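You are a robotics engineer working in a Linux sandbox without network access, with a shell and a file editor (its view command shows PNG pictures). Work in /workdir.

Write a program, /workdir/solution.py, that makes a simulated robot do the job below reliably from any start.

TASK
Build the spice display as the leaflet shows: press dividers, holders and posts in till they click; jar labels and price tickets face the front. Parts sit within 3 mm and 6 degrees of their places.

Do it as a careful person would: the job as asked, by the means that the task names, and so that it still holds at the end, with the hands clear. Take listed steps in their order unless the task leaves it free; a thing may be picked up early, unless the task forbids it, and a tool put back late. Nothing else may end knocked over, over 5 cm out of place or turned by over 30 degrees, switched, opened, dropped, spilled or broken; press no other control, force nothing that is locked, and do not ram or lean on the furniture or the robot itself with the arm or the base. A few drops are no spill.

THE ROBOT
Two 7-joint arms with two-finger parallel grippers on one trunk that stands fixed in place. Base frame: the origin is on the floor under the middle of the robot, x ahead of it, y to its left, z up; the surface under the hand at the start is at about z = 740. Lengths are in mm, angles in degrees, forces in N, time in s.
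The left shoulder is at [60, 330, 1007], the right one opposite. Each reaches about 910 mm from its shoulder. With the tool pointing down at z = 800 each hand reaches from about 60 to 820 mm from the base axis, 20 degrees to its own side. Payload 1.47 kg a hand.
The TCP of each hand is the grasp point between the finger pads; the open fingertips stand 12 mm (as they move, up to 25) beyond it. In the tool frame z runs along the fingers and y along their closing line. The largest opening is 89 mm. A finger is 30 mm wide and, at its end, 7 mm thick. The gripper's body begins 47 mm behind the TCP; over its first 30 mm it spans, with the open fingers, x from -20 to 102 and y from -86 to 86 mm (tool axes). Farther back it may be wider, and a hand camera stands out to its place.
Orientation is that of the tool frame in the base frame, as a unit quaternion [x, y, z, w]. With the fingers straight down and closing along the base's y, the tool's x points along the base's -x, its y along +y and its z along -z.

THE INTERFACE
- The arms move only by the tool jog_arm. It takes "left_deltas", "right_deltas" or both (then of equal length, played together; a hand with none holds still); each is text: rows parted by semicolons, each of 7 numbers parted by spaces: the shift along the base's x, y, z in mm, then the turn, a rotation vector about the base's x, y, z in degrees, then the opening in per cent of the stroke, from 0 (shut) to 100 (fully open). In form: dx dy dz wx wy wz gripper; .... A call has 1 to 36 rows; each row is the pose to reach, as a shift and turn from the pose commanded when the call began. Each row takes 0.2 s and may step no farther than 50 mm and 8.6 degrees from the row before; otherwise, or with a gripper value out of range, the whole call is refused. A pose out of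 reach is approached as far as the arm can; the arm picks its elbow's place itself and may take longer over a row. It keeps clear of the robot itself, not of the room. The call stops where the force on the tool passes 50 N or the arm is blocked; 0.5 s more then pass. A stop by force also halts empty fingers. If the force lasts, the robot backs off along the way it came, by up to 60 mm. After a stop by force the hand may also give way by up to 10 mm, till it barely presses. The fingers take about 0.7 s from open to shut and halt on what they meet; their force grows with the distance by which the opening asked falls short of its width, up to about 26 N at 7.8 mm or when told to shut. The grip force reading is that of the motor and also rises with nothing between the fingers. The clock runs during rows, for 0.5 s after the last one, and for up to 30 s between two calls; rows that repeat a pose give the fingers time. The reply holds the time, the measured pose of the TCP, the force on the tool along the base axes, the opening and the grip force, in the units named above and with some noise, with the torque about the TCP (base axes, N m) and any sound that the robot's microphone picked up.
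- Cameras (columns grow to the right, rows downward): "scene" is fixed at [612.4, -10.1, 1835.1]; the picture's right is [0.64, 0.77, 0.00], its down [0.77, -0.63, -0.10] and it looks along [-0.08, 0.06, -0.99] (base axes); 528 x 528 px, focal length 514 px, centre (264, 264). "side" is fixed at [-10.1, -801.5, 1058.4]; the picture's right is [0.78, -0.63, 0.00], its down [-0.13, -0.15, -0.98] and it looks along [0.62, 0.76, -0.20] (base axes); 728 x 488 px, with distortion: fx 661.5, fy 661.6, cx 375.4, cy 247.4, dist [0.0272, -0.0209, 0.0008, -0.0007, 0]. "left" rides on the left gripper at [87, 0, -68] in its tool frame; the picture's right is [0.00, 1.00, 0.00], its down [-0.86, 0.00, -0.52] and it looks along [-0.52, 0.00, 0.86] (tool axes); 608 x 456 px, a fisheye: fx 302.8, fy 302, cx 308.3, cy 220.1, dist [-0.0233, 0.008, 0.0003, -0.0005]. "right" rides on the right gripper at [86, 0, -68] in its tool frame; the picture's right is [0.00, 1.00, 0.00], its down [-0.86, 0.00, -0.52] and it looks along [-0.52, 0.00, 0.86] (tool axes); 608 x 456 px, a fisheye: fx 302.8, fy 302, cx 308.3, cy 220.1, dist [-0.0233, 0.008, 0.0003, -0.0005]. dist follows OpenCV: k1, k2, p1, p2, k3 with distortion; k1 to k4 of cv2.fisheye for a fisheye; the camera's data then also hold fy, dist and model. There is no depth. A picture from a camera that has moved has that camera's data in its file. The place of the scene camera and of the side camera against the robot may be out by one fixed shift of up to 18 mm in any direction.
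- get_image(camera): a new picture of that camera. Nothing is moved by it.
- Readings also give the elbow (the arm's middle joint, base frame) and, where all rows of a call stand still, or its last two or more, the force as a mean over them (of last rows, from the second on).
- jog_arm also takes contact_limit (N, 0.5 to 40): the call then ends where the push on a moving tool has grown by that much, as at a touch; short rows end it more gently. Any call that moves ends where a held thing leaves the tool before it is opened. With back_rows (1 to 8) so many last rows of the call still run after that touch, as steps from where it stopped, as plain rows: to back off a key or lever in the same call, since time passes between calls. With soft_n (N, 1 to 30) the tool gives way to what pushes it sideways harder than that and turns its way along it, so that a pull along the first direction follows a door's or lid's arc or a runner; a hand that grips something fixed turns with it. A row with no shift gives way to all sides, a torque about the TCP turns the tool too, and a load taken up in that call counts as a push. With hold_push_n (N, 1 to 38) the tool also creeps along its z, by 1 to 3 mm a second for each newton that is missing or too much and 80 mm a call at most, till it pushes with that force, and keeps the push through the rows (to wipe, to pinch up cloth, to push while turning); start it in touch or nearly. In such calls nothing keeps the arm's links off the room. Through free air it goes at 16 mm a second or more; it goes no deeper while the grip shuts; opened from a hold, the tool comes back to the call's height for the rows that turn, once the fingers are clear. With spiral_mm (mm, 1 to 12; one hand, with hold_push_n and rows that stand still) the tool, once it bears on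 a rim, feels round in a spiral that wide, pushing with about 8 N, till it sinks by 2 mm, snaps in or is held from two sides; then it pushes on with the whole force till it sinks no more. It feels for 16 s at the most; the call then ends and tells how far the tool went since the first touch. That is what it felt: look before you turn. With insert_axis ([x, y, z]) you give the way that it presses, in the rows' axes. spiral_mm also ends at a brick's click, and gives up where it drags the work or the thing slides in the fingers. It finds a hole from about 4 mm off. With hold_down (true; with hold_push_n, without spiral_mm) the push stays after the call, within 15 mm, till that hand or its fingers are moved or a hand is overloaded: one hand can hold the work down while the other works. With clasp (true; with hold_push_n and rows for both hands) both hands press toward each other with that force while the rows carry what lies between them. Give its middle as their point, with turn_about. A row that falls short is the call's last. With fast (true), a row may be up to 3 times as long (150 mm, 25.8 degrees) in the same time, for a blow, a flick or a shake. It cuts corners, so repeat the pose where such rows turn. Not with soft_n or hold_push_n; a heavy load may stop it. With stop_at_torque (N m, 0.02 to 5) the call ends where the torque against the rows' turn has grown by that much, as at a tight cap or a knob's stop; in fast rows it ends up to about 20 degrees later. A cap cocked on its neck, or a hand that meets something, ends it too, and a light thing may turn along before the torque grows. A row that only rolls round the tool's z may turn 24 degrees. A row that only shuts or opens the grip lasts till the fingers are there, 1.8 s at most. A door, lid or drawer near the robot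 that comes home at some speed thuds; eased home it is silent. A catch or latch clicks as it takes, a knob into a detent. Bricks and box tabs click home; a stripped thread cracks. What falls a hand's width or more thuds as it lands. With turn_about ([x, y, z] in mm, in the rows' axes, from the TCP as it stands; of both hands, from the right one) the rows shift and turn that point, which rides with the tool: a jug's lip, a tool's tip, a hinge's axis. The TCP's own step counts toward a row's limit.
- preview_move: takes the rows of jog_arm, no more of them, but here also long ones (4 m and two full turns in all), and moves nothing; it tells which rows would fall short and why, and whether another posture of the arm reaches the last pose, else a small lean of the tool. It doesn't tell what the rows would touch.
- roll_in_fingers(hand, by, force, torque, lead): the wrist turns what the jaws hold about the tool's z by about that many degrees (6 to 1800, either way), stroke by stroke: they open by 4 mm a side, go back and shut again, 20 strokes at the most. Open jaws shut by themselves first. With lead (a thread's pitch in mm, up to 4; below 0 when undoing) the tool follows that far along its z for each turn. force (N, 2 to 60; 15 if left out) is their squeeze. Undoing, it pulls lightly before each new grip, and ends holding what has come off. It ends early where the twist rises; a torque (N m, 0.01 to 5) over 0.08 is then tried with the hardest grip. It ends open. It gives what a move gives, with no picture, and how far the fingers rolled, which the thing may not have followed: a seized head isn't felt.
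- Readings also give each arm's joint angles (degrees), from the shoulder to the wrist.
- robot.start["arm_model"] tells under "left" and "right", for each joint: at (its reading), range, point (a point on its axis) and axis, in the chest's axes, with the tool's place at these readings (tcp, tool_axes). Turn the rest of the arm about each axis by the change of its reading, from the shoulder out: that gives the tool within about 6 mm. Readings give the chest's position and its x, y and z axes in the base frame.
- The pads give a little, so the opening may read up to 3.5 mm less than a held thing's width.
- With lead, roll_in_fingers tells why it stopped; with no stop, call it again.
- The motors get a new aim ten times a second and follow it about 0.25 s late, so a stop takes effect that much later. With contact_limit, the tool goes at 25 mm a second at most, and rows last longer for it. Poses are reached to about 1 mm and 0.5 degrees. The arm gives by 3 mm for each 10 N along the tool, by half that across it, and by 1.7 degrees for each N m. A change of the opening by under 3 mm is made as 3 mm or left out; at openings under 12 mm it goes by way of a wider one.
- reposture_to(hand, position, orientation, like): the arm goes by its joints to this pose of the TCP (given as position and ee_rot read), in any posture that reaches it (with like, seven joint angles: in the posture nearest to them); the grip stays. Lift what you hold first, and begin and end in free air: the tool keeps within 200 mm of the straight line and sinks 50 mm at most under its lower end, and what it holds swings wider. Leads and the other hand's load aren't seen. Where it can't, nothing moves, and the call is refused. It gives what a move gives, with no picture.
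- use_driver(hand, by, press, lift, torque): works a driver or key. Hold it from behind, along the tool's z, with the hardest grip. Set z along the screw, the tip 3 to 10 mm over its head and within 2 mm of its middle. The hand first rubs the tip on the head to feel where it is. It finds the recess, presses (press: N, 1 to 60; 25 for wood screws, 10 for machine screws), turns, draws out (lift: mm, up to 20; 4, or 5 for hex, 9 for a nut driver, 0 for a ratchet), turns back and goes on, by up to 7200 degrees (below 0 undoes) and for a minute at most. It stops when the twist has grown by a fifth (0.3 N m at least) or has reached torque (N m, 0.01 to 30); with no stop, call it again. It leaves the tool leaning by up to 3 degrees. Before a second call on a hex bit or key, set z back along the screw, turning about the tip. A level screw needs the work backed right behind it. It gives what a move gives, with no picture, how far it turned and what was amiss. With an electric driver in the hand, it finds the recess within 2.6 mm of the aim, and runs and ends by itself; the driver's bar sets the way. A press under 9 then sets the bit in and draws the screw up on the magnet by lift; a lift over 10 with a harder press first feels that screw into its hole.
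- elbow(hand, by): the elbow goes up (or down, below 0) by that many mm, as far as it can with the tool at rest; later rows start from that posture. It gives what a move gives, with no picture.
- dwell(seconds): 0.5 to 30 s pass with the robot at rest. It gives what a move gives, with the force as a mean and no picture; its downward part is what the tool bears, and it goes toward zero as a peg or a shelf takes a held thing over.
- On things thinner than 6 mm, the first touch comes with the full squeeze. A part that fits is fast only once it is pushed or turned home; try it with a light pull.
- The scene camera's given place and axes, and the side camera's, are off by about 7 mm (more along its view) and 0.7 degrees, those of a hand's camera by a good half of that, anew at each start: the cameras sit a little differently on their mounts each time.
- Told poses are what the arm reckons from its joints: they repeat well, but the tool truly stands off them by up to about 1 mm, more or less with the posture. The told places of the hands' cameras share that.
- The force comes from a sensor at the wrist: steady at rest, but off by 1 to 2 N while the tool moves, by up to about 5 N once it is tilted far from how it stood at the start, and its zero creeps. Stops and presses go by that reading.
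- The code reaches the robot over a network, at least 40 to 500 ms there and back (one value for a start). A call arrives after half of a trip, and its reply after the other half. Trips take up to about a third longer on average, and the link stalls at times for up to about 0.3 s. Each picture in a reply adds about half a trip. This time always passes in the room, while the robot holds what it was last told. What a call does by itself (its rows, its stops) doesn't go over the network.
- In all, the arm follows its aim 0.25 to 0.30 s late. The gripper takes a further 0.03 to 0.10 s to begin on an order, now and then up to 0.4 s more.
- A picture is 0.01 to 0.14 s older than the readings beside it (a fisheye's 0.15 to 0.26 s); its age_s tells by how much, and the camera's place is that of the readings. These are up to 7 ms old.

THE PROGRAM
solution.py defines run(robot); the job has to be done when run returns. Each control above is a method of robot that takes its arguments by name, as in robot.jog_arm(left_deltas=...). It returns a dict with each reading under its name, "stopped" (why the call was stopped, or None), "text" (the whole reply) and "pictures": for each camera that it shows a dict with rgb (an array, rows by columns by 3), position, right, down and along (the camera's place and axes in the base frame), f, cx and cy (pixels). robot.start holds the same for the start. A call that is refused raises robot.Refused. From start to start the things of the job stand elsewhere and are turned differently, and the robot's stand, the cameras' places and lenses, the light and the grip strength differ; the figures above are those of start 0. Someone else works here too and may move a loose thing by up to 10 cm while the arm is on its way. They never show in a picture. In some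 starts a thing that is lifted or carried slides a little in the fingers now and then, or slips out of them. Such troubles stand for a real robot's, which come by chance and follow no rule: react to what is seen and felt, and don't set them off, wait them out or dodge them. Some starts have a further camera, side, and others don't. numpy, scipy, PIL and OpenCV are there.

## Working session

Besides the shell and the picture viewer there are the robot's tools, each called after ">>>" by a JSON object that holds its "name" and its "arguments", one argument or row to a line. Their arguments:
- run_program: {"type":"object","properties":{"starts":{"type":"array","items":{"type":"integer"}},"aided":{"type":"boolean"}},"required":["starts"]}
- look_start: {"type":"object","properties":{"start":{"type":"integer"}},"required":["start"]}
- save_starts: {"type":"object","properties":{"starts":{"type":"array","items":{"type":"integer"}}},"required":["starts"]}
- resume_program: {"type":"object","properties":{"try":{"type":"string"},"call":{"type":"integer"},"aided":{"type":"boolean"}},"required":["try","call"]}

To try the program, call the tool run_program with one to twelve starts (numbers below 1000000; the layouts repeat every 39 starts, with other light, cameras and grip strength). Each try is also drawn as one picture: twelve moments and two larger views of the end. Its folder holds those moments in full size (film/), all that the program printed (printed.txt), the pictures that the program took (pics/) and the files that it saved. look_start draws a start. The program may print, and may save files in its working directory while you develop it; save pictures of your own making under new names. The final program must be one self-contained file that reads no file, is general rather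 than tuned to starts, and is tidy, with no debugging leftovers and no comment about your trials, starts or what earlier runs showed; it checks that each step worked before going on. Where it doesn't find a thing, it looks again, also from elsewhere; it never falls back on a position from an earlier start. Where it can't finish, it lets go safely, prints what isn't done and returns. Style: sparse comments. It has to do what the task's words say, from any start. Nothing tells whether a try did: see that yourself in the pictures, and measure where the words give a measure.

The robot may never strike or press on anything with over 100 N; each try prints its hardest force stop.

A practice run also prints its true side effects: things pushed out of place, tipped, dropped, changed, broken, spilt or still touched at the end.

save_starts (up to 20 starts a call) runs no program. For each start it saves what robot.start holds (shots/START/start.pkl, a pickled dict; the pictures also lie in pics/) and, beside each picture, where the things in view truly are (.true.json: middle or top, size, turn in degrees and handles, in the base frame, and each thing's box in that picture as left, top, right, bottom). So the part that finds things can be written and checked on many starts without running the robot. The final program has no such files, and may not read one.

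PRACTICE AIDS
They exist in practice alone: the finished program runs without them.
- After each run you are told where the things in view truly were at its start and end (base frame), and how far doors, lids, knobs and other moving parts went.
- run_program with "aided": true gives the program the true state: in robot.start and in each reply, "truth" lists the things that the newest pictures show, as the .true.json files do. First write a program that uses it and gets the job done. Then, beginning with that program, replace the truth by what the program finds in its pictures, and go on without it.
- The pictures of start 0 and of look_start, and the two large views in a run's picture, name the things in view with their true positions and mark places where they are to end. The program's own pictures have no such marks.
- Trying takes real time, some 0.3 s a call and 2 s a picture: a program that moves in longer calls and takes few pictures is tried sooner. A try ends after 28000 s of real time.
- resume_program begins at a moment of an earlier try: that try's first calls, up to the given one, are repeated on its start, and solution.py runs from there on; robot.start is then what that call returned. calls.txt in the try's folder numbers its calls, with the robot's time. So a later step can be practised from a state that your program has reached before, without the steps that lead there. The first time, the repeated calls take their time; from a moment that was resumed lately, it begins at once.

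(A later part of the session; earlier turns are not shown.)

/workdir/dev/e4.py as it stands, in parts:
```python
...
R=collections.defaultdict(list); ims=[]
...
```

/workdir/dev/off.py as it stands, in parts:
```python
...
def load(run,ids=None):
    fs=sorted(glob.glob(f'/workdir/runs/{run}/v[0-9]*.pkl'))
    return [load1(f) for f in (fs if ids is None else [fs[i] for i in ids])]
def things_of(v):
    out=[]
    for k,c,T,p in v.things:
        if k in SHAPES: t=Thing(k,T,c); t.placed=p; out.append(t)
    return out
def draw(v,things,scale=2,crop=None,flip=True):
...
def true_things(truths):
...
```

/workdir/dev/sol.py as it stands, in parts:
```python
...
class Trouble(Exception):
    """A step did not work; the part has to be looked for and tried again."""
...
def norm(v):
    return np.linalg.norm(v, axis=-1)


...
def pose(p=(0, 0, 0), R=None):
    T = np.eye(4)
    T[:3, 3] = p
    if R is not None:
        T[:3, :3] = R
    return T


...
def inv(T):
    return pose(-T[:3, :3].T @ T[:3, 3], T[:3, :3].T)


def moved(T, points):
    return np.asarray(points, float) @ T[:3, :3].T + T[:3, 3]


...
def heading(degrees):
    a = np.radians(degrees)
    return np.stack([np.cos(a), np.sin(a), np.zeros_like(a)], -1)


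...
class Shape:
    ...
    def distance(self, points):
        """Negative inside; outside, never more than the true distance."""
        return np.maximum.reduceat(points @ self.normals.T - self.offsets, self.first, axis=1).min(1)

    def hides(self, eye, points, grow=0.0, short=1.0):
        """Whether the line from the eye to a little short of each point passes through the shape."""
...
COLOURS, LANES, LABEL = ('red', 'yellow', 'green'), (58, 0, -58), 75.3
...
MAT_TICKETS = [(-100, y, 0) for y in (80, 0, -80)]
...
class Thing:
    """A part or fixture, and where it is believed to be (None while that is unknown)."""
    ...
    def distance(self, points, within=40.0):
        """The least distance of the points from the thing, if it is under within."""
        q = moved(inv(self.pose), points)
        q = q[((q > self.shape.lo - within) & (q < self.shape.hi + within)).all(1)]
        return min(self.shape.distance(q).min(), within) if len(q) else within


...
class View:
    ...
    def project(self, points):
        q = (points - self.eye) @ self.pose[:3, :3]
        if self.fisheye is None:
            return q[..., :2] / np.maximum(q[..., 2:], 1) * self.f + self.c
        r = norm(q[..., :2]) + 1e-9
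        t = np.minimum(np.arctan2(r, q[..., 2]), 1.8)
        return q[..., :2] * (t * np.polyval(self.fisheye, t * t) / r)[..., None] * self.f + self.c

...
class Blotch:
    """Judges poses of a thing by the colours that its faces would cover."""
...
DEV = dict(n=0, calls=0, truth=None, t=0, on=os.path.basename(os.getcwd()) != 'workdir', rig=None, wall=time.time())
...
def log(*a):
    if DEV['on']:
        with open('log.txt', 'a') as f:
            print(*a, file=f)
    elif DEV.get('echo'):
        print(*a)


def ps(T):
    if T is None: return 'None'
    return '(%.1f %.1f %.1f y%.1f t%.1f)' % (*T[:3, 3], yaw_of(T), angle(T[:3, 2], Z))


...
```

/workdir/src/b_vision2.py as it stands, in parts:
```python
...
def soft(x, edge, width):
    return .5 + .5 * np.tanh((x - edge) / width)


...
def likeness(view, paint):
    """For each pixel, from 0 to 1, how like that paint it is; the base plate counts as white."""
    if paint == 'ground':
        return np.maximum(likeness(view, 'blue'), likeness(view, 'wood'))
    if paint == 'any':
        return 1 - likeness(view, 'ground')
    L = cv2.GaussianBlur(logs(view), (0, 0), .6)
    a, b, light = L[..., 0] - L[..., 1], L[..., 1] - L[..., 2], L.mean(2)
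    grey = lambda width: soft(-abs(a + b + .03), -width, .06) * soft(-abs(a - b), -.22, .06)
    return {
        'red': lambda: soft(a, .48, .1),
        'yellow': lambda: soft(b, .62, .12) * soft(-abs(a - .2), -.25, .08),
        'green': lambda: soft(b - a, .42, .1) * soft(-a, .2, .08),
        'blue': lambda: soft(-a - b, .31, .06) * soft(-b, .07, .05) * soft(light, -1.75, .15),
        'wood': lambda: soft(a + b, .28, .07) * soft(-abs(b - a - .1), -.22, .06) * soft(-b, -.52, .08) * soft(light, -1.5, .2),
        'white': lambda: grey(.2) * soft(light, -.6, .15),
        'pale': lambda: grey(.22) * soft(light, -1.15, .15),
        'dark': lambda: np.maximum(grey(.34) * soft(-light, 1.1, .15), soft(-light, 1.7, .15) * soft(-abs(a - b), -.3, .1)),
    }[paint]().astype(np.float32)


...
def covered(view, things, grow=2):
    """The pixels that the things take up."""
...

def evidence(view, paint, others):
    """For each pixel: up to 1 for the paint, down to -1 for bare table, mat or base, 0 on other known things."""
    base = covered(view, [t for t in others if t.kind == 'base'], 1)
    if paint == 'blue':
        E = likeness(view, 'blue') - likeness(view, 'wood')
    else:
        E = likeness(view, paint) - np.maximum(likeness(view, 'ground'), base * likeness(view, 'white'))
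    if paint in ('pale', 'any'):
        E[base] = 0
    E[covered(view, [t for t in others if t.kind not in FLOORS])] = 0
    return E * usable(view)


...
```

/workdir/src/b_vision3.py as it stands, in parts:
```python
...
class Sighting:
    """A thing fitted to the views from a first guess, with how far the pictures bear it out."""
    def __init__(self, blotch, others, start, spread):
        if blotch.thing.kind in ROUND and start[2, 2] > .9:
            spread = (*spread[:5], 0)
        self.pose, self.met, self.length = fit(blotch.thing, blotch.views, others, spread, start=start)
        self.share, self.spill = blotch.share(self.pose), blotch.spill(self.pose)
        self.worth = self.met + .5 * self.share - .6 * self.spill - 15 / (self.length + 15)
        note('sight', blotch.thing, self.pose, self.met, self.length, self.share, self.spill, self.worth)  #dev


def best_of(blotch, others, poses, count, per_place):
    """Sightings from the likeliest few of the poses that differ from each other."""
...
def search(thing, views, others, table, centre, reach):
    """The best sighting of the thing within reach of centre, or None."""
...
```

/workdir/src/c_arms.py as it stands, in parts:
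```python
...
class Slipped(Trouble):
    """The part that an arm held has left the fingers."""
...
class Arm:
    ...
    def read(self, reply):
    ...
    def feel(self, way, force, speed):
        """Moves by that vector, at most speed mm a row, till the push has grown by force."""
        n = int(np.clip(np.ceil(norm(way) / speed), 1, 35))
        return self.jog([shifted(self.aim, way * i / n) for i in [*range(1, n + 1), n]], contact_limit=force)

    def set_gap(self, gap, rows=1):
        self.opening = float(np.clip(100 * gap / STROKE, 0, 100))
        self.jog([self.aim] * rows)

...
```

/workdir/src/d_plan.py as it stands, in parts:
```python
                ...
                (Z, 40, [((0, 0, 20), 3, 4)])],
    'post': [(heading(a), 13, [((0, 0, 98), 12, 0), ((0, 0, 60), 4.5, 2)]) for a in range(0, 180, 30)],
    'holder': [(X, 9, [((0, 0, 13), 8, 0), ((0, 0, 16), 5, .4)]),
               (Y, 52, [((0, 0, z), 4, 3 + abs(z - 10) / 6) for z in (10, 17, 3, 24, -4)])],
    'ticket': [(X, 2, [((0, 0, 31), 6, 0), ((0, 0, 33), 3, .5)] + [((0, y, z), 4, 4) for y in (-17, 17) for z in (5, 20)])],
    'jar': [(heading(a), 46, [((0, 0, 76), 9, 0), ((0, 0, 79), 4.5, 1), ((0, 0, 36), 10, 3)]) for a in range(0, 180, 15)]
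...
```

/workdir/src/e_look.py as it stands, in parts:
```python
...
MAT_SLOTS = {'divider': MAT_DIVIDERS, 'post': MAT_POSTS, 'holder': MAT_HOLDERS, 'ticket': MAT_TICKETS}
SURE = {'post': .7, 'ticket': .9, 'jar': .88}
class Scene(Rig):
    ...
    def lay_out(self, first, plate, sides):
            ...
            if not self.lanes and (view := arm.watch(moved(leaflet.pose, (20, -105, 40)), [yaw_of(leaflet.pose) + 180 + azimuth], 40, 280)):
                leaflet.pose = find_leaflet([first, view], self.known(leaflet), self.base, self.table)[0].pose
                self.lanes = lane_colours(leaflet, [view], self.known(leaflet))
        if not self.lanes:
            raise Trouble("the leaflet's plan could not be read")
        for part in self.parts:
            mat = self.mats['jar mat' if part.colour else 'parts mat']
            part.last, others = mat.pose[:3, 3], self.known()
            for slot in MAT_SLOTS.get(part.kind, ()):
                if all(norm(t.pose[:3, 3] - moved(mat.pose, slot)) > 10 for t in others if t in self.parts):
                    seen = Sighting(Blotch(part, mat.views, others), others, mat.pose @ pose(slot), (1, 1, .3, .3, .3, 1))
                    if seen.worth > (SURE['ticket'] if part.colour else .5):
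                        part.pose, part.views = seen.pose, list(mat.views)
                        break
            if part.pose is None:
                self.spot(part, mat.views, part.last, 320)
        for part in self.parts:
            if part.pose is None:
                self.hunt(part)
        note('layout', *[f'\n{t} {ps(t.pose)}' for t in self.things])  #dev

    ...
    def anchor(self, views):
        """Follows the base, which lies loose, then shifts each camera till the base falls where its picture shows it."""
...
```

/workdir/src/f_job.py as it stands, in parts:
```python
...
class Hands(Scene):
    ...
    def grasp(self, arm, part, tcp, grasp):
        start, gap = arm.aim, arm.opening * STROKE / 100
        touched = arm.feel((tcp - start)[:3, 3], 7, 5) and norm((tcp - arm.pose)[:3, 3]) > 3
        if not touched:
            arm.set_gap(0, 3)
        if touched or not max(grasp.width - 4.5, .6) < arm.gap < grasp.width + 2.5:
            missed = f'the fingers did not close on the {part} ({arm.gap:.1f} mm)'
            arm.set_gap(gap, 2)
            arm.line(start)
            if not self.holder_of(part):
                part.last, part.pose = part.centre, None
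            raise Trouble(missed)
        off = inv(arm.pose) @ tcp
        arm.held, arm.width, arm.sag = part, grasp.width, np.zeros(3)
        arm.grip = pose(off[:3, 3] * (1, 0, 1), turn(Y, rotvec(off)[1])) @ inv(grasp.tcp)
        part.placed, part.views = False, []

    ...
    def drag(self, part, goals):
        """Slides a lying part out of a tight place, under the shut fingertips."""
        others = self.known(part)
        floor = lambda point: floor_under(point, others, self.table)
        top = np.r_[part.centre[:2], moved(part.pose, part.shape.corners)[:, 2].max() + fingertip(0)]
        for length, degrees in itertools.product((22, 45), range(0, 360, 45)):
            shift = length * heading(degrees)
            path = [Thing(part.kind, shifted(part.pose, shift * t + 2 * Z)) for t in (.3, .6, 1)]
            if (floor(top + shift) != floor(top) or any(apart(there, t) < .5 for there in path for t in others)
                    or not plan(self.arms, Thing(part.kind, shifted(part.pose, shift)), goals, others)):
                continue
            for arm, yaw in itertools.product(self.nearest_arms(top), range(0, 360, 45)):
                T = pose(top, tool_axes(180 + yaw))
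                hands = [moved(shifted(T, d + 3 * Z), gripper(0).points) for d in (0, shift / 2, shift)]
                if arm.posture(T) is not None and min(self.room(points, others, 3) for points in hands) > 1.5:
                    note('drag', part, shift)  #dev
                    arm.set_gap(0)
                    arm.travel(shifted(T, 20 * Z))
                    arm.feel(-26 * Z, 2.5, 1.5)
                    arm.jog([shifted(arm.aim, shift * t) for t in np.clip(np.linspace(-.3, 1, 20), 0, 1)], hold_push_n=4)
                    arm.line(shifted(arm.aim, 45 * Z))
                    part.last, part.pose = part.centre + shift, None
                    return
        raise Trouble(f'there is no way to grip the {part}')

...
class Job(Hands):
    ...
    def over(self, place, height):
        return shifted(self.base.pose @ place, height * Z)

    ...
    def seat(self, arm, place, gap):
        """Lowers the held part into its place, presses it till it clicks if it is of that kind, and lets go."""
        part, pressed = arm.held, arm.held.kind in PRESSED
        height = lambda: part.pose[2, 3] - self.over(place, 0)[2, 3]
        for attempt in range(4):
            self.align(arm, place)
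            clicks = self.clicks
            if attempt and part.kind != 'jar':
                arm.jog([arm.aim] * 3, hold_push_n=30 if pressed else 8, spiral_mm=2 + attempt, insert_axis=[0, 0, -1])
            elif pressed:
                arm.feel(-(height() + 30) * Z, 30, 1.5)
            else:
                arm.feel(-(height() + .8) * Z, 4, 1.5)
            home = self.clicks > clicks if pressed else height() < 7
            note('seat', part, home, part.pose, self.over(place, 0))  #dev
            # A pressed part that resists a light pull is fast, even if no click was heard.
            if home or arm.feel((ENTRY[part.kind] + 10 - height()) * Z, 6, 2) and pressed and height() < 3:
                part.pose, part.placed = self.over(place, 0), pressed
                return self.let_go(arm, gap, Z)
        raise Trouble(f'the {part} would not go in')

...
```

```bash
cd /workdir
cat > /tmp/ed.py <<'EOF'
def sub(path, old, new, n=1):
    path='/workdir/'+path; s=open(path).read(); assert s.count(old)==n, (path, old[:60], s.count(old)); open(path,'w').write(s.replace(old,new))
EOF
python3 - <<'EOF'
import sys; sys.path.insert(0,'/tmp')
from ed import sub
sub('src/b_vision2.py','''    if paint == 'any':
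        return 1 - likeness(view, 'ground')
''','''    if paint == 'any':
        return 1 - likeness(view, 'ground')
    if paint == 'busy':
        grey = cv2.GaussianBlur(view.rgb.mean(2), (0, 0), .8)
        odd = abs(np.log((grey + 6) / (cv2.medianBlur(grey.astype(np.uint8), 25) + 6.5)))
        return soft(cv2.GaussianBlur(odd, (0, 0), 2), .06, .025).astype(np.float32)
''')
sub('src/b_vision2.py','''    base = covered(view, [t for t in others if t.kind == 'base'], 1)
    if paint == 'blue':
        E = likeness(view, 'blue') - likeness(view, 'wood')
    else:
        E = likeness(view, paint) - np.maximum(likeness(view, 'ground'), base * likeness(view, 'white'))
    if paint in ('pale', 'any'):
        E[base] = 0
''','''    bases = [t for t in others if t.kind == 'base']
    plate = covered(view, bases, 1)
    against = [likeness(view, 'wood')]
    if paint != 'blue':
        against += [likeness(view, 'blue'), plate * likeness(view, 'white')]
    if paint in COLOURS:
        against += [likeness(view, colour) for colour in COLOURS if colour != paint]
    E = likeness(view, paint) - np.max(against, 0)
    if paint in ('pale', 'any'):
        E[plate] = ((2 * likeness(view, 'busy') - 1) * ~lined(view, bases))[plate]
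''')
sub('src/b_vision2.py','''def evidence(view, paint, others):
    """For each pixel: up to 1 for the paint, down to -1 for bare table, mat or base, 0 on other known things."""''','''def lined(view, things):
    """The pixels on and beside the edges of the things."""
    mask = np.zeros(view.rgb.shape[:2], np.uint8)
    for thing in things:
        edges = thing.shape.edges
        edges = edges[~thing.shape.hides(moved(inv(thing.pose), view.eye), edges[:, :3], -.15)]
        ends = edges[:, None, :3] + edges[:, None, 3:6] * edges[:, None, 12:] * [[-.5], [.5]]
        cv2.polylines(mask, np.round(view.project(moved(thing.pose, ends))).astype(np.int32), False, 1, 7)
    return mask > 0


def evidence(view, paint, others):
    """For each pixel: up to 1 for the paint, down to -1 for other paints and bare table, mat or base, 0 on other known things.

    On the white base, a pale thing shows only by its marks and shading.
    """''')
EOF
cat dev/build.py; cat dev/fake.py | head -50; ls dev
```

```text
# usage: build.py [final] [extra module]   -> /workdir/solution.py (dev build keeps '#dev' lines and appends dev/hooks.py)
import sys, glob, re
final = 'final' in sys.argv
text = ''.join(open(f).read() for f in sorted(glob.glob('/workdir/src/*.py')))
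if final:
    text = ''.join(l for l in text.splitlines(True) if '#dev' not in l)
    assert 'note(' not in text
else:
    text += open('/workdir/dev/hooks.py').read()
    open('/workdir/dev/sol.py', 'w').write(text)
    for f in sys.argv[1:]: text += '\n' + open(f).read()
compile(text, 'solution.py', 'exec')
open('/workdir/solution.py', 'w').write(text)
print(len(text.splitlines()), 'lines')
# offline kinematic stand-in for the robot (no pictures, no contact)
import sys; sys.path.insert(0,'/workdir/dev')
from sol import *
class Fake:
    class Refused(Exception): pass
    def __init__(s,start=0):
        s.start=pickle.load(open(f'/workdir/shots/{start}/start.pkl','rb')); s.r=dict(s.start); s.rig=Rig(s); s.arms={a.side:a for a in s.rig.arms}; s.t=0; s.width={}
    def put(s,a,T,q):
        a.pose,a.q=T,q; h=a.side
        s.r.update({h+'_position':T[:3,3].tolist(),h+'_ee_rot':Rotation.from_matrix(T[:3,:3]).as_quat().tolist(),h+'_joint angles':np.degrees(q).tolist(),'t':s.t,'text':'','stopped':None})
    def jog_arm(s,**k):
        h='left' if 'left_deltas' in k else 'right'; a=s.arms[h]; rows=np.array([r.split() for r in k[h+'_deltas'].split(';')],float)
        assert len(rows)<=36; q=a.q; last=a.pose
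        for r in rows:
            T=pose(a.pose[:3,3]+r[:3],turn(r[3:6],1)@a.pose[:3,:3])
            if norm(T[:3,3]-last[:3,3])>50 or norm(rotvec(T@inv(last)))>8.6: raise s.Refused('step %s'%r)
            q=a.solve(T,q); last=T
            if q is None: raise s.Refused('short')
        s.t+=.2*len(rows)+.8; s.r[h+'_finger_gap']=max(rows[-1,6]*.888,s.width.get(h,0)); s.put(a,T,q); return dict(s.r)
    def reposture_to(s,hand,position,orientation,like):
        s.t+=3; s.put(s.arms[hand],pose(position,Rotation.from_quat(orientation).as_matrix()),np.radians(like)); return dict(s.r)
    def dwell(s,seconds): s.t+=seconds; return dict(s.r)
    def get_image(s,camera): return dict(pictures=s.start['pictures'])
__pycache__
ba1.py
ba2.py
build.py
cam.py
corr0.npy
corr0L.npy
d1.py
e1.py
e2.py
e3.py
e4.py
e5.py
e6.py
fake.py
fix9.pkl
g1.py
h1.py
h2.py
h3.py
h4.py
h5.py
h6.py
h7.py
h8.py
h9.py
hooks.py
j1.pkl
j1.py
j2.py
j3.py
j4.py
j5.py
k1.py
kin.py
layouts.py
leaf.py
log.txt
lst.py
m1.py
m2.py
m3.py
mk9.py
mk9b.py
mont.py
off.py
rb.py
rec.py
rec_013.pkl
res.py
set9.pkl
show.py
sol.py
st.sh
state.py
t_job.py
t_kin.py
t_plan.py
top.py
v.py
v000.pkl
x_survey.py
```

```bash
cd /workdir; python3 dev/build.py; cd dev; cat state.py; cat > k2.py <<'EOF'
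# show evidence maps: k2.py run ids paint centre radius
from off import *
run=sys.argv[1]; V=load(run,[int(x) for x in sys.argv[2].split(',')]); c=[float(x) for x in sys.argv[4].split(',')]; r=int(sys.argv[5]); rows=[]
for v in V:
    others=[t for t in things_of(v) if t.pose is not None]
    E=evidence(v,sys.argv[3],others); a=draw(v,[],1,(c,r)); rgb=v.rgb
    v.rgb=np.dstack([np.clip(-E,0,1),np.clip(E,0,1),0*E]).__mul__(255).astype(np.uint8); rows.append(np.concatenate([a,draw(v,[],1,(c,r))])); v.rgb=rgb
cv2.imwrite('../view/s.png',np.concatenate(rows,1)[...,::-1])
EOF
python3 k2.py 014_start24 37,38,39,40 any 620,-30,760 160
```

```text
2148 lines
# rebuild a Job (on the kinematic Fake) in the state of a recorded view
from off import *
def job_at(run,i,start=0):
    v=load(run,[i])[0]; fk=Fake(start); job=Job(fk)
    job.things=[]; job.parts=[]
    for k,c,T,p in v.things:
        if k=='zone': job.things.append(Thing('zone',None,shape=ZONE)); continue
        t=Thing(k,T,c); t.placed=p; job.things.append(t)
        if k=='base': job.base=t
        elif 'mat' in k: job.mats[k]=t
        elif k!='leaflet': job.parts.append(t)
    job.table=v.table; job.lanes=list(COLOURS)
    for a,(T,q,gap,h) in zip(job.arms,v.arms):
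        fk.put(fk.arms[a.side],T,q); fk.r[a.side+'_finger_gap']=gap; a.read(fk.r); a.aim=a.pose; a.opening=gap/.888
        if h is not None:
            a.held=job.things[h]; a.grip=inv(T)@a.held.pose; a.width=gap; fk.width[a.side]=gap
    return job,v
```

View /workdir/view/s.png

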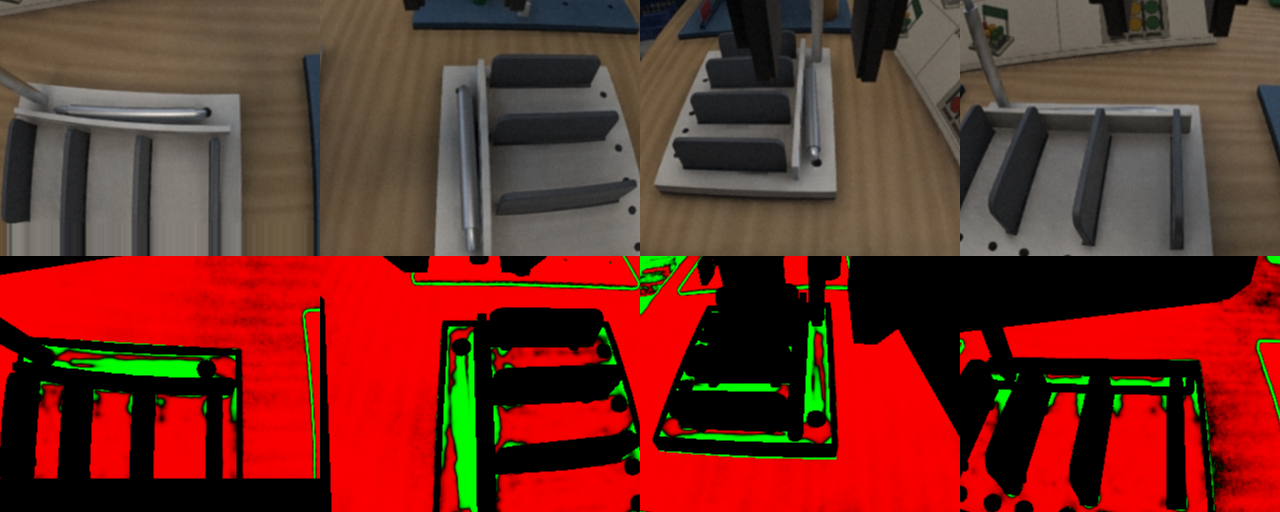

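```bash
cd /workdir; python3 - <<'EOF'
import sys; sys.path.insert(0,'/tmp')
from ed import sub
# plausibility
sub('src/b_vision3.py','''        self.worth = self.met + .5 * self.share - .6 * self.spill - 15 / (self.length + 15)
''','''        self.worth = self.met + .5 * self.share - .6 * self.spill - 15 / (self.length + 15)
        if self.pose[2, 2] < .99:
            points = moved(self.pose, blotch.thing.shape.points)
            self.worth -= max(-min(t.distance(points, 0) for t in others) - 3, 0) / 10
''')
# ticket edge pinch, post points
sub('src/d_plan.py','''    'post': [(heading(a), 13, [((0, 0, 98), 12, 0), ((0, 0, 60), 4.5, 2)]) for a in range(0, 180, 30)],''',
'''    'post': [(heading(a), 13, [((0, 0, 98), 12, 0)] + [((0, 0, z), 4.5, 2 + abs(z - 60) / 30) for z in (60, 90, 30, 112, 6)])
             for a in range(0, 180, 30)],''')
sub('src/d_plan.py','''for y in (-17, 17) for z in (5, 20)])],''','''for y in (-17, 17) for z in (5, 20)]),
               (Y, 44, [((0, 0, 14), -.6, 6)]), (Z, 36, [((0, 0, 17.8), -.6, 7)])],''')
sub('src/f_job.py','''        if not touched:
            arm.set_gap(0, 3)
''','''        if not touched:
            if part.kind == 'ticket' and grasp.width > 30:
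                arm.feel(-7 * Z, 2.5, 1)
            arm.set_gap(0, 3)
''')
sub('src/f_job.py','''        raise Trouble(f'there is no way to grip the {part}')''','''        part.last, part.pose = part.centre, None
        raise Trouble(f'there is no way to grip the {part}')''')
sub('src/f_job.py','''itertools.product((22, 45), range(0, 360, 45))''','''itertools.product((22, 45, 70), range(0, 360, 45))''')
sub('src/f_job.py','''                part.pose, part.placed = self.over(place, 0), pressed
''','''                # As the hand gives way after a press it can draw the part up again.
                for _ in range(3 * pressed):
                    arm.feel(-25 * Z, 24, 1.5)
                    if arm.force[2] > -2.5:
                        break
                part.pose, part.placed = self.over(place, 0), pressed
''')
sub('src/e_look.py','''            for slot in MAT_SLOTS.get(part.kind, ()):
                if all(norm(t.pose[:3, 3] - moved(mat.pose, slot)) > 10 for t in others if t in self.parts):
                    seen = Sighting(Blotch(part, mat.views, others), others, mat.pose @ pose(slot), (1, 1, .3, .3, .3, 1))
                    if seen.worth > (SURE['ticket'] if part.colour else .5):
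''','''            for slot in MAT_SLOTS.get(part.kind, ()):
                if all(norm(t.pose[:3, 3] - moved(mat.pose, slot)) > 10 for t in others if t in self.parts):
                    seen = Sighting(Blotch(part, mat.views, others), others, mat.pose @ pose(slot), (1, 1, .3, .3, .3, 1))
                    if seen.worth > (.75 if part.colour else .5) and (not part.colour or seen.share > 0):
''')
open('/workdir/dev/x_drop.py','w').write('''

# ---- forced drops, for practice only
import re as _re
_START = int(_re.search(r'start(\\d+)', os.getcwd()).group(1)) if 'start' in os.getcwd() else 0
_R = np.random.default_rng(_START + SEED)
DEV.update(drops=0, carry=False)
_follow, _travel, _steps, _install2 = Arm.follow, Arm.travel, Job.steps, Job.install


def _dropping(self, poses):
    if self.held and DEV['drops'] > 0 and DEV['carry'] and self.held is DEV['step'].part and (DEV['carry'] == 'align' or _R.random() < .25):
        DEV['drops'] -= 1
        n = len(poses) if _R.random() < .2 else int(_R.integers(0, len(poses) + 1))
        _follow(self, poses[:n])
        part, self.held = self.held, None
        log('DROP', part, n, len(poses), ps(part.pose))
        self.set_gap(self.width + 14, 3)
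        self.held = part
        DEV['until'] = DEV['t'] + STEP_LIMIT
        raise Slipped(self)
    return _follow(self, poses)


def _travelling(self, goal):
    import sys
    name = sys._getframe(1).f_code.co_name
    DEV['carry'] = self.held and name in ('align', 'hand_over') and name
    try:
        return _travel(self, goal)
    finally:
        DEV['carry'] = False


def _install3(self, step):
    DEV['step'] = step
    DEV['drops'] = DROPS(step.kind, _R)
    return _install2(self, step)


Arm.follow, Arm.travel, Job.install = _dropping, _travelling, _install3
Job.steps = lambda self: [s for s in _steps(self) if KEEP(s)]
''')
open('/workdir/dev/x_cfg.py','w').write('''
SEED, STEP_LIMIT, RUN_LIMIT = 1, 260, 1300
DROPS = lambda kind, R: {'ticket': 1, 'holder': int(R.random() < .5)}.get(kind, 0)
KEEP = lambda s: s.kind in ('divider', 'holder', 'ticket')
''')
EOF
python3 dev/build.py dev/x_cfg.py dev/x_drop.py; cd dev; cat > k3.py <<'EOF'
# ticket slot identification on recorded surveys
from off import *
import glob,os
for d in sorted(glob.glob('../runs/01[34]_*')):
    run=os.path.basename(d); L=open(d+'/log.txt').read().split('\n')
    ids=eval(next(l for l in L if l.startswith('fit red ticket'))[-30:].split(' ',0)[0].split('[')[-1].join('[ '))
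    nxt=min(int(l.split()[2]) for l in L[next(i for i,l in enumerate(L) if l.startswith('layout')):] if ' view ' in l)
    w=load(run,[nxt])[0]; th=[t for t in things_of(w) if t.pose is not None]; V=load(run,ids)
    arm=[v for v in load(run,range(nxt,nxt+6)) if v.name==V[0].name][0]
    for v in V: v.white=arm.white; v.pose=v.anchor@inv(arm.anchor)@arm.pose
    mat=next(t for t in th if t.kind=='jar mat'); others=[t for t in th if t.kind!='ticket']; tt=[t for t in true_things([v.truth for v in V]) if t.kind=='ticket']
    out=[]
    for c in COLOURS:
        for slot in MAT_TICKETS:
            part=Thing('ticket',colour=c); s=Sighting(Blotch(part,V,others),others,mat.pose@pose(slot),(1,1,.3,.3,.3,1))
            ok=any(t.colour==c and norm(t.pose[:3,3]-s.pose[:3,3])<8 for t in tt); out.append((ok,s.worth,s.share))
    print(run,'right',[(round(w,2),round(s,2)) for ok,w,s in np.array(out).tolist() if ok],'wrong max',np.round(np.max([o[1:] for o in out if not o[0]],0),2))
EOF
python3 k3.py
```

```text
2209 lines
013_start1 right [(1.09, 0.76), (0.97, 0.61), (1.09, 0.75)] wrong max [ 0.34 -0.62]
013_start10 right [(1.19, 0.72), (1.01, 0.57), (1.17, 0.77)] wrong max [ 0.56 -0.52]
013_start18 right [(1.15, 0.75), (1.07, 0.61), (1.16, 0.76)] wrong max [ 0.52 -0.58]
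013_start21 right [(1.2, 0.76), (1.17, 0.68), (1.25, 0.8)] wrong max [ 0.54 -0.57]
013_start26 right [(1.06, 0.58), (1.08, 0.62), (1.15, 0.78)] wrong max [ 0.57 -0.39]
013_start3 right [(1.2, 0.76), (0.96, 0.61), (1.12, 0.77)] wrong max [ 0.52 -0.58]
013_start4 right [(1.25, 0.78), (1.13, 0.64), (1.23, 0.78)] wrong max [ 0.57 -0.58]
013_start7 right [(1.04, 0.75), (1.01, 0.58), (0.99, 0.76)] wrong max [ 0.4  -0.62]
014_start2 right [(1.07, 0.75), (1.15, 0.71), (1.1, 0.83)] wrong max [ 0.49 -0.58]
014_start20 right [(1.19, 0.74), (1.13, 0.62), (1.2, 0.8)] wrong max [ 0.52 -0.58]
014_start24 right [(1.16, 0.74), (0.95, 0.54), (1.16, 0.77)] wrong max [ 0.47 -0.6 ]
014_start25 right [(1.24, 0.73), (1.2, 0.66), (1.26, 0.8)] wrong max [ 0.59 -0.56]
014_start27 right [(1.13, 0.73), (1.16, 0.69), (1.21, 0.8)] wrong max [ 0.52 -0.55]
014_start28 right [(1.25, 0.74), (1.12, 0.6), (1.24, 0.79)] wrong max [ 0.58 -0.59]
014_start35 right [(1.09, 0.73), (0.96, 0.63), (1.03, 0.79)] wrong max [ 0.44 -0.55]
014_start36 right [(1.17, 0.77), (1.09, 0.66), (1.21, 0.8)] wrong max [ 0.47 -0.59]
```

>>> {"name": "run_program", "arguments": {
  "starts": [5,8,11,14,16,23],
  "aided": true
}}

```text
start 5: the program ran to its end; ended at 1058 s after 384 calls; force stops 0; side effects: none; picture: runs/015_start5/film.png
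truly, at the start (base frame, mm): header sign middle [664.0, -290.0, 779.0], turned -90.0 degrees; red price ticket middle [498.0, 230.0, 770.0], turned -90.0 degrees; chilli flake jar middle [698.0, 310.0, 794.0], turned -76.0 degrees; chilli flake jar middle [598.0, 390.0, 794.0], turned -112.0 degrees; yellow price ticket middle [498.0, 390.0, 770.0], turned -90.0 degrees; five spice jar middle [698.0, 230.0, 794.0], turned -82.0 degrees; five spice jar middle [598.0, 310.0, 794.0], turned -65.0 degrees; green price ticket middle [498.0, 310.0, 770.0], turned -90.0 degrees; green pepper jar middle [698.0, 390.0, 794.0], turned -100.0 degrees; green pepper jar middle [598.0, 230.0, 794.0], turned -107.0 degrees; lane divider middle [518.0, -212.0, 768.0], turned -90.0 degrees; lane divider middle [518.0, -264.0, 768.0], turned -90.0 degrees; lane divider middle [518.0, -316.0, 768.0], turned -90.0 degrees; lane divider middle [518.0, -368.0, 768.0], turned -90.0 degrees; ticket holder middle [613.0, -208.0, 758.0], turned -90.0 degrees; ticket holder middle [613.0, -290.0, 758.0], turned -90.0 degrees
truly, at the end (base frame, mm): header sign middle [664.0, -290.0, 779.0], turned -90.0 degrees; red price ticket middle [548.0, 68.0, 780.0], turned -90.0 degrees; chilli flake jar middle [698.0, 310.0, 794.0], turned -76.0 degrees; chilli flake jar middle [598.0, 390.0, 794.0], turned -112.0 degrees; yellow price ticket middle [549.0, 10.0, 780.0], turned -90.0 degrees; five spice jar middle [698.0, 230.0, 794.0], turned -82.0 degrees; five spice jar middle [598.0, 310.0, 794.0], turned -65.0 degrees; green price ticket middle [549.0, -48.0, 780.0], turned -90.0 degrees; green pepper jar middle [698.0, 390.0, 794.0], turned -100.0 degrees; green pepper jar middle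 [598.0, 230.0, 794.0], turned -107.0 degrees; lane divider middle [610.0, 97.0, 774.0], turned -90.0 degrees; lane divider middle [610.0, 39.0, 774.0], turned -90.0 degrees; lane divider middle [610.0, -19.0, 774.0], turned -90.0 degrees; lane divider middle [610.0, -77.0, 774.0], turned -90.0 degrees; ticket holder middle [548.0, 11.0, 764.0], turned -90.0 degrees; ticket holder middle [548.0, 69.0, 764.0], turned -90.0 degrees
Not done: green ticket dev step limit
The display is built.

start 8: the program ran to its end; ended at 1263 s after 412 calls; force stops 0; side effects: none; picture: runs/015_start8/film.png
truly, at the start (base frame, mm): header sign middle [564.0, -191.0, 779.0], turned -87.0 degrees; red price ticket middle [398.0, 330.0, 770.0], turned -90.0 degrees; chilli flake jar middle [598.0, 410.0, 794.0], turned -76.0 degrees; chilli flake jar middle [498.0, 490.0, 794.0], turned -112.0 degrees; yellow price ticket middle [398.0, 490.0, 770.0], turned -90.0 degrees; five spice jar middle [598.0, 330.0, 794.0], turned -82.0 degrees; five spice jar middle [498.0, 410.0, 794.0], turned -65.0 degrees; green price ticket middle [398.0, 410.0, 770.0], turned -90.0 degrees; green pepper jar middle [598.0, 490.0, 794.0], turned -100.0 degrees; green pepper jar middle [498.0, 330.0, 794.0], turned -107.0 degrees; lane divider middle [414.0, -121.0, 768.0], turned -87.0 degrees; lane divider middle [417.0, -173.0, 768.0], turned -87.0 degrees; lane divider middle [420.0, -225.0, 768.0], turned -87.0 degrees; lane divider middle [423.0, -277.0, 768.0], turned -87.0 degrees; ticket holder middle [508.0, -112.0, 758.0], turned -87.0 degrees; ticket holder middle [513.0, -194.0, 758.0], turned -87.0 degrees
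truly, at the end (base frame, mm): header sign middle [564.0, -191.0, 779.0], turned -87.0 degrees; red price ticket middle [448.0, 165.0, 788.0], turned -91.0 degrees; chilli flake jar middle [598.0, 410.0, 794.0], turned -76.0 degrees; chilli flake jar middle [498.0, 490.0, 794.0], turned -112.0 degrees; yellow price ticket middle [449.0, 108.0, 790.0], turned -85.0 degrees; five spice jar middle [598.0, 330.0, 794.0], turned -82.0 degrees; five spice jar middle [498.0, 410.0, 794.0], turned -65.0 degrees; green price ticket middle [449.0, 52.0, 780.0], turned -90.0 degrees; green pepper jar middle [598.0, 490.0, 794.0], turned -100.0 degrees; green pepper jar middle [498.0, 330.0, 794.0], turned -107.0 degrees; lane divider middle [510.0, 197.0, 774.0], turned -90.0 degrees; lane divider middle [510.0, 139.0, 774.0], turned -90.0 degrees; lane divider middle [510.0, 81.0, 774.0], turned -90.0 degrees; lane divider middle [510.0, 23.0, 774.0], turned -90.0 degrees; ticket holder middle [448.0, 111.0, 764.0], turned -90.0 degrees; ticket holder middle [448.0, 169.0, 764.0], turned -90.0 degrees
Not done: red ticket dev step limit
Not done: yellow ticket dev step limit
The display is built.

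start 11: the program ran to its end; ended at 1209 s after 443 calls; force stops 0; side effects: none; picture: runs/015_start11/film.png
truly, at the start (base frame, mm): header sign middle [664.0, -140.0, 779.0], turned -90.0 degrees; red price ticket middle [498.0, 380.0, 770.0], turned -90.0 degrees; chilli flake jar middle [698.0, 460.0, 794.0], turned -76.0 degrees; chilli flake jar middle [598.0, 540.0, 794.0], turned -112.0 degrees; yellow price ticket middle [498.0, 540.0, 770.0], turned -90.0 degrees; five spice jar middle [698.0, 380.0, 794.0], turned -82.0 degrees; five spice jar middle [598.0, 460.0, 794.0], turned -65.0 degrees; green price ticket middle [498.0, 460.0, 770.0], turned -90.0 degrees; green pepper jar middle [698.0, 540.0, 794.0], turned -100.0 degrees; green pepper jar middle [598.0, 380.0, 794.0], turned -107.0 degrees; lane divider middle [518.0, -62.0, 768.0], turned -90.0 degrees; lane divider middle [518.0, -114.0, 768.0], turned -90.0 degrees; lane divider middle [518.0, -166.0, 768.0], turned -90.0 degrees; lane divider middle [518.0, -218.0, 768.0], turned -90.0 degrees; ticket holder middle [613.0, -58.0, 758.0], turned -90.0 degrees; ticket holder middle [613.0, -140.0, 758.0], turned -90.0 degrees
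truly, at the end (base frame, mm): header sign middle [664.0, -140.0, 779.0], turned -90.0 degrees; red price ticket middle [553.0, 219.0, 784.0], turned -90.0 degrees; chilli flake jar middle [698.0, 460.0, 794.0], turned -76.0 degrees; chilli flake jar middle [598.0, 540.0, 794.0], turned -112.0 degrees; yellow price ticket middle [548.0, 160.0, 780.0], turned -90.0 degrees; five spice jar middle [698.0, 380.0, 794.0], turned -82.0 degrees; five spice jar middle [598.0, 460.0, 794.0], turned -65.0 degrees; green price ticket middle [548.0, 102.0, 780.0], turned -90.0 degrees; green pepper jar middle [698.0, 540.0, 794.0], turned -100.0 degrees; green pepper jar middle [598.0, 380.0, 794.0], turned -107.0 degrees; lane divider middle [610.0, 247.0, 774.0], turned -90.0 degrees; lane divider middle [610.0, 189.0, 774.0], turned -90.0 degrees; lane divider middle [610.0, 131.0, 774.0], turned -90.0 degrees; lane divider middle [610.0, 73.0, 774.0], turned -90.0 degrees; ticket holder middle [550.0, 219.0, 768.0], turned -90.0 degrees; ticket holder middle [548.0, 161.0, 764.0], turned 90.0 degrees
Not done: holder 1 dev step limit
The display is built.

start 14: the program ran to its end; ended at 1194 s after 442 calls; force stops 0; side effects: ticket holder on the floor; picture: runs/015_start14/film.png
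truly, at the start (base frame, mm): header sign middle [664.0, -240.0, 779.0], turned -90.0 degrees; red price ticket middle [498.0, 280.0, 770.0], turned -90.0 degrees; chilli flake jar middle [698.0, 360.0, 794.0], turned -76.0 degrees; chilli flake jar middle [598.0, 440.0, 794.0], turned -112.0 degrees; yellow price ticket middle [498.0, 440.0, 770.0], turned -90.0 degrees; five spice jar middle [698.0, 280.0, 794.0], turned -82.0 degrees; five spice jar middle [598.0, 360.0, 794.0], turned -65.0 degrees; green price ticket middle [498.0, 360.0, 770.0], turned -90.0 degrees; green pepper jar middle [698.0, 440.0, 794.0], turned -100.0 degrees; green pepper jar middle [598.0, 280.0, 794.0], turned -107.0 degrees; lane divider middle [518.0, -162.0, 768.0], turned -90.0 degrees; lane divider middle [518.0, -214.0, 768.0], turned -90.0 degrees; lane divider middle [518.0, -266.0, 768.0], turned -90.0 degrees; lane divider middle [518.0, -318.0, 768.0], turned -90.0 degrees; ticket holder middle [613.0, -158.0, 758.0], turned -90.0 degrees; ticket holder middle [657.0, -391.0, 746.0], turned -176.0 degrees
truly, at the end (base frame, mm): header sign middle [488.0, -262.0, 779.0], turned -90.0 degrees; red price ticket middle [548.0, 119.0, 780.0], turned -90.0 degrees; chilli flake jar middle [698.0, 360.0, 794.0], turned -76.0 degrees; chilli flake jar middle [598.0, 440.0, 794.0], turned -112.0 degrees; yellow price ticket middle [549.0, 59.0, 780.0], turned -90.0 degrees; five spice jar middle [698.0, 280.0, 794.0], turned -82.0 degrees; five spice jar middle [598.0, 360.0, 794.0], turned -65.0 degrees; green price ticket middle [548.0, 2.0, 776.0], turned -90.0 degrees; green pepper jar middle [698.0, 440.0, 794.0], turned -100.0 degrees; green pepper jar middle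 [598.0, 280.0, 794.0], turned -107.0 degrees; lane divider middle [610.0, 147.0, 774.0], turned -90.0 degrees; lane divider middle [610.0, 89.0, 774.0], turned -90.0 degrees; lane divider middle [610.0, 31.0, 774.0], turned -90.0 degrees; lane divider middle [610.0, -27.0, 774.0], turned -90.0 degrees; ticket holder middle [548.0, 119.0, 764.0], turned -90.0 degrees; ticket holder middle [617.0, 855.0, 6.0], turned -125.0 degrees
Not done: holder 3 dev step limit
Not done: yellow ticket there is no way to bring the yellow ticket to its place
The display is built.

start 16: the program ran to its end; ended at 1260 s after 450 calls; force stops 0; side effects: none; picture: runs/015_start16/film.png
truly, at the start (base frame, mm): header sign middle [614.0, -290.0, 779.0], turned -90.0 degrees; red price ticket middle [440.0, 228.0, 770.0], turned -87.0 degrees; chilli flake jar middle [636.0, 318.0, 794.0], turned -73.0 degrees; chilli flake jar middle [532.0, 393.0, 794.0], turned -109.0 degrees; yellow price ticket middle [432.0, 388.0, 770.0], turned -87.0 degrees; five spice jar middle [640.0, 238.0, 794.0], turned -79.0 degrees; five spice jar middle [536.0, 313.0, 794.0], turned -62.0 degrees; green price ticket middle [436.0, 308.0, 770.0], turned -87.0 degrees; green pepper jar middle [650.0, 415.0, 794.0], turned 36.0 degrees; green pepper jar middle [540.0, 233.0, 794.0], turned -104.0 degrees; lane divider middle [468.0, -212.0, 768.0], turned -90.0 degrees; lane divider middle [468.0, -264.0, 768.0], turned -90.0 degrees; lane divider middle [468.0, -316.0, 768.0], turned -90.0 degrees; lane divider middle [468.0, -368.0, 768.0], turned -90.0 degrees; ticket holder middle [563.0, -208.0, 758.0], turned -90.0 degrees; ticket holder middle [563.0, -290.0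, 758.0], turned -90.0 degrees
truly, at the end (base frame, mm): header sign middle [614.0, -290.0, 779.0], turned -90.0 degrees; red price ticket middle [497.0, 67.0, 781.0], turned -90.0 degrees; chilli flake jar middle [636.0, 318.0, 794.0], turned -73.0 degrees; chilli flake jar middle [532.0, 393.0, 794.0], turned -109.0 degrees; yellow price ticket middle [498.0, 11.0, 787.0], turned -90.0 degrees; five spice jar middle [640.0, 238.0, 794.0], turned -79.0 degrees; five spice jar middle [536.0, 313.0, 794.0], turned -62.0 degrees; green price ticket middle [462.0, 237.0, 763.0], turned -81.0 degrees; green pepper jar middle [650.0, 415.0, 794.0], turned 36.0 degrees; green pepper jar middle [497.0, 262.0, 794.0], turned -101.0 degrees; lane divider middle [560.0, 97.0, 774.0], turned -90.0 degrees; lane divider middle [560.0, 39.0, 774.0], turned -90.0 degrees; lane divider middle [560.0, -19.0, 774.0], turned -90.0 degrees; lane divider middle [560.0, -77.0, 774.0], turned -90.0 degrees; ticket holder middle [498.0, 11.0, 764.0], turned -90.0 degrees; ticket holder middle [498.0, 68.0, 765.0], turned -90.0 degrees
Not done: holder 1 dev step limit
Not done: yellow ticket dev step limit
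Not done: green ticket there is no way to grip the green ticket
The display is built.

start 23: the program ran to its end; ended at 1071 s after 389 calls; force stops 0; side effects: none; picture: runs/015_start23/film.png
truly, at the start (base frame, mm): header sign middle [614.0, -290.0, 779.0], turned -90.0 degrees; red price ticket middle [448.0, 230.0, 770.0], turned -90.0 degrees; chilli flake jar middle [648.0, 310.0, 794.0], turned -76.0 degrees; chilli flake jar middle [548.0, 390.0, 794.0], turned -112.0 degrees; yellow price ticket middle [448.0, 390.0, 770.0], turned -90.0 degrees; five spice jar middle [660.0, 230.0, 794.0], turned -16.0 degrees; five spice jar middle [548.0, 310.0, 794.0], turned -65.0 degrees; green price ticket middle [448.0, 310.0, 770.0], turned -90.0 degrees; green pepper jar middle [658.0, 399.0, 794.0], turned -48.0 degrees; green pepper jar middle [548.0, 230.0, 794.0], turned -107.0 degrees; lane divider middle [468.0, -212.0, 768.0], turned -90.0 degrees; lane divider middle [468.0, -264.0, 768.0], turned -90.0 degrees; lane divider middle [468.0, -316.0, 768.0], turned -90.0 degrees; lane divider middle [468.0, -368.0, 768.0], turned -90.0 degrees; ticket holder middle [563.0, -208.0, 758.0], turned -90.0 degrees; ticket holder middle [590.0, -440.0, 746.0], turned 166.0 degrees
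truly, at the end (base frame, mm): header sign middle [614.0, -290.0, 779.0], turned -90.0 degrees; red price ticket middle [498.0, 68.0, 780.0], turned -90.0 degrees; chilli flake jar middle [648.0, 310.0, 794.0], turned -76.0 degrees; chilli flake jar middle [548.0, 390.0, 794.0], turned -112.0 degrees; yellow price ticket middle [498.0, 9.0, 780.0], turned -90.0 degrees; five spice jar middle [660.0, 230.0, 794.0], turned -16.0 degrees; five spice jar middle [548.0, 310.0, 794.0], turned -65.0 degrees; green price ticket middle [438.0, -335.0, 753.0], turned -89.0 degrees; green pepper jar middle [658.0, 399.0, 794.0], turned -48.0 degrees; green pepper jar middle [548.0, 230.0, 794.0], turned -107.0 degrees; lane divider middle [560.0, 97.0, 774.0], turned -90.0 degrees; lane divider middle [560.0, 39.0, 774.0], turned -90.0 degrees; lane divider middle [560.0, -19.0, 774.0], turned -90.0 degrees; lane divider middle [560.0, -77.0, 774.0], turned -90.0 degrees; ticket holder middle [498.0, 69.0, 764.0], turned -90.0 degrees; ticket holder middle [498.0, 10.0, 764.0], turned 90.0 degrees
Not done: holder 3 there is no way to bring the holder to its place
Not done: yellow ticket there is no way to bring the yellow ticket to its place
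Not done: green ticket dev step limit
The display is built.
```

```bash
cd /workdir/dev; cat > ev.sh <<'EOF'
#!/bin/bash
# ev.sh NNN: events of steps with drops
for d in ../runs/$1_*; do echo "== $(basename $d)"; awk '/^STEP/{if(show)printf "%s\n",buf; buf=$0; sub(/ [0-9.]+ [0-9]+ [0-9.]+ [0-9.]+$/,"",buf); buf="["substr(buf,6)"]"; show=0; next}
/^DROP/{show=1; buf=buf" DROP"$(NF-6)"/"$(NF-5)$(NF-4)" "$(NF-3)" "$(NF-2)")"} /^found/{buf=buf" found"$(NF-5)" "$(NF-4)" "$(NF-3)" "$(NF-1)$NF}
/^TROUBLE/{show=1; x=$0; sub(/TROUBLE (the |there is )?/,"",x); if(x!~/slipped/||buf!~/DROP[^;]*$/)buf=buf" !"substr(x,1,46); buf=buf";"} /^SKIP/{buf=buf" SKIP"} /^(aside|drag)/{buf=buf" "$1} /^plan/{if(show)buf=buf" P"} /^seat/{buf=buf (($0~/True/)?" OK":" miss")} END{if(show)print buf}' $d/log.txt; done
EOF
chmod +x ev.sh; ./ev.sh 015
```

```text
== 015_start11
[holder 1] DROP24/25(547.8 217.3 778.0); found(548.4 221.3 766.3 t0.0)0.9 P found(548.7 221.2 766.3 t0.0)0.88 P found(548.4 221.3 766.3 t0.0)0.86 P found(548.5 221.4 766.3 t0.0)0.89 P found(548.7 221.1 766.3 t0.0)0.86 P found(548.6 221.5 766.3 t0.0)0.9 P SKIP
[holder 2] DROP17/25(548.6 159.8 842.1); found(489.8 164.0 746.7 t90.0)1.17 P OK
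[red ticket] DROP8/18(508.6 348.6 817.4); found(508.6 347.3 752.9 t0.0)1.2 P miss miss OK
[yellow ticket] DROP2/23(496.8 540.0 783.4); found(498.3 540.1 752.8 t0.0)1.15 P OK
[green ticket] DROP17/23(547.5 113.4 817.2); found(501.9 45.4 741.9 t89.9)1.24 P OK
== 015_start14
[holder 2] DROP13/27(581.6 -131.9 841.4); found(626.0 -115.9 752.9 t94.0)0.94 !no way to grip the holder; found(626.7 -116.3 756.5 t96.3)1.0 aside P P OK
[holder 3] DROP15/45(335.6 106.0 868.0); !holder was not found; SKIP
[red ticket] DROP9/18(518.5 215.2 816.1); found(518.1 215.5 739.7 t0.0)1.14 P OK
[yellow ticket] DROP22/23(549.1 60.9 790.6); found(548.7 58.9 761.0 t0.7)1.0 !no way to bring the yellow ticket to its place; !no way to bring the yellow ticket to its place; !no way to bring the yellow ticket to its place; !no way to bring the yellow ticket to its place; !no way to bring the yellow ticket to its place; SKIP
[green ticket] DROP5/23(497.5 360.9 816.3); found(498.5 362.4 751.6 t0.0)1.0 P OK
== 015_start16
[holder 1] DROP25/27(498.8 69.2 781.8); found(505.2 33.7 783.1 t86.3)0.88 !no way to grip the holder; SKIP
[red ticket] DROP8/18(451.9 196.4 815.5); found(451.6 196.8 751.5 t0.1)1.11 P miss OK
[yellow ticket] DROP23/23(499.1 10.3 790.2); !yellow ticket was not found; SKIP
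[green ticket] found(496.7 262.1 751.4 t0.2)1.11 DROP9/23(448.6 237.2 815.6); found(448.5 234.3 752.5 t90.0)1.05 !no way to grip the green ticket; found(448.8 234.2 752.5 t90.0)1.04 !no way to grip the green ticket; found(448.6 234.3 752.5 t90.0)1.08 !no way to grip the green ticket; found(444.9 234.0 752.6 t90.0)1.02 !no way to grip the green ticket; found(448.6 234.2 752.5 t90.0)1.06 !no way to grip the green ticket; SKIP
== 015_start23
[holder 3] !holder slipped out of the fingers; found(470.8 48.0 747.1 t0.0)0.87 !no way to bring the holder to its place; !no way to bring the holder to its place; !no way to bring the holder to its place; !no way to bring the holder to its place; !no way to bring the holder to its place; SKIP
[red ticket] DROP8/18(458.7 197.6 815.8); found(279.8 204.3 740.7 t90.0)0.92 P !fingers did not close on the red ticket (0.0 m; found(458.3 196.4 751.6 t0.1)1.2 P OK
[yellow ticket] DROP19/23(499.0 10.0 816.0); found(500.2 16.3 759.5 t0.6)0.94 !no way to bring the yellow ticket to its place; !no way to bring the yellow ticket to its place; !no way to bring the yellow ticket to its place; !no way to bring the yellow ticket to its place; !no way to bring the yellow ticket to its place; SKIP
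[green ticket] DROP23/23(498.2 -47.4 790.1); found(512.1 -47.4 758.6 t90.0)1.26 aside P P !no way to grip the green ticket; found(455.0 -334.6 752.6 t90.0)1.35 !no way to grip the green ticket; found(419.6 -334.6 752.6 t90.0)1.3 drag SKIP
== 015_start5
[red ticket] DROP8/18(508.4 198.1 816.0); found(508.4 197.1 752.5 t0.0)1.18 P OK
[yellow ticket] DROP2/23(497.7 390.1 783.7); found(498.3 389.3 752.5 t0.0)1.1 P OK
[green ticket] DROP14/23(533.0 59.8 816.7); found(484.0 48.2 741.3 t90.0)1.29 P !fingers did not close on the green ticket (0.0; found(520.8 49.5 741.4 t90.0)1.31 P !fingers did not close on the green ticket (2.0; found(521.9 61.0 741.4 t90.0)1.07 P OK SKIP
== 015_start8
[red ticket] DROP18/18(448.4 167.6 790.2); !red ticket was not found; SKIP
[yellow ticket] DROP21/23(448.6 109.1 797.0); !yellow ticket was not found; SKIP
[green ticket] DROP1/23(397.7 410.9 771.4); found(398.5 410.3 751.8 t0.0)1.18 P OK
```

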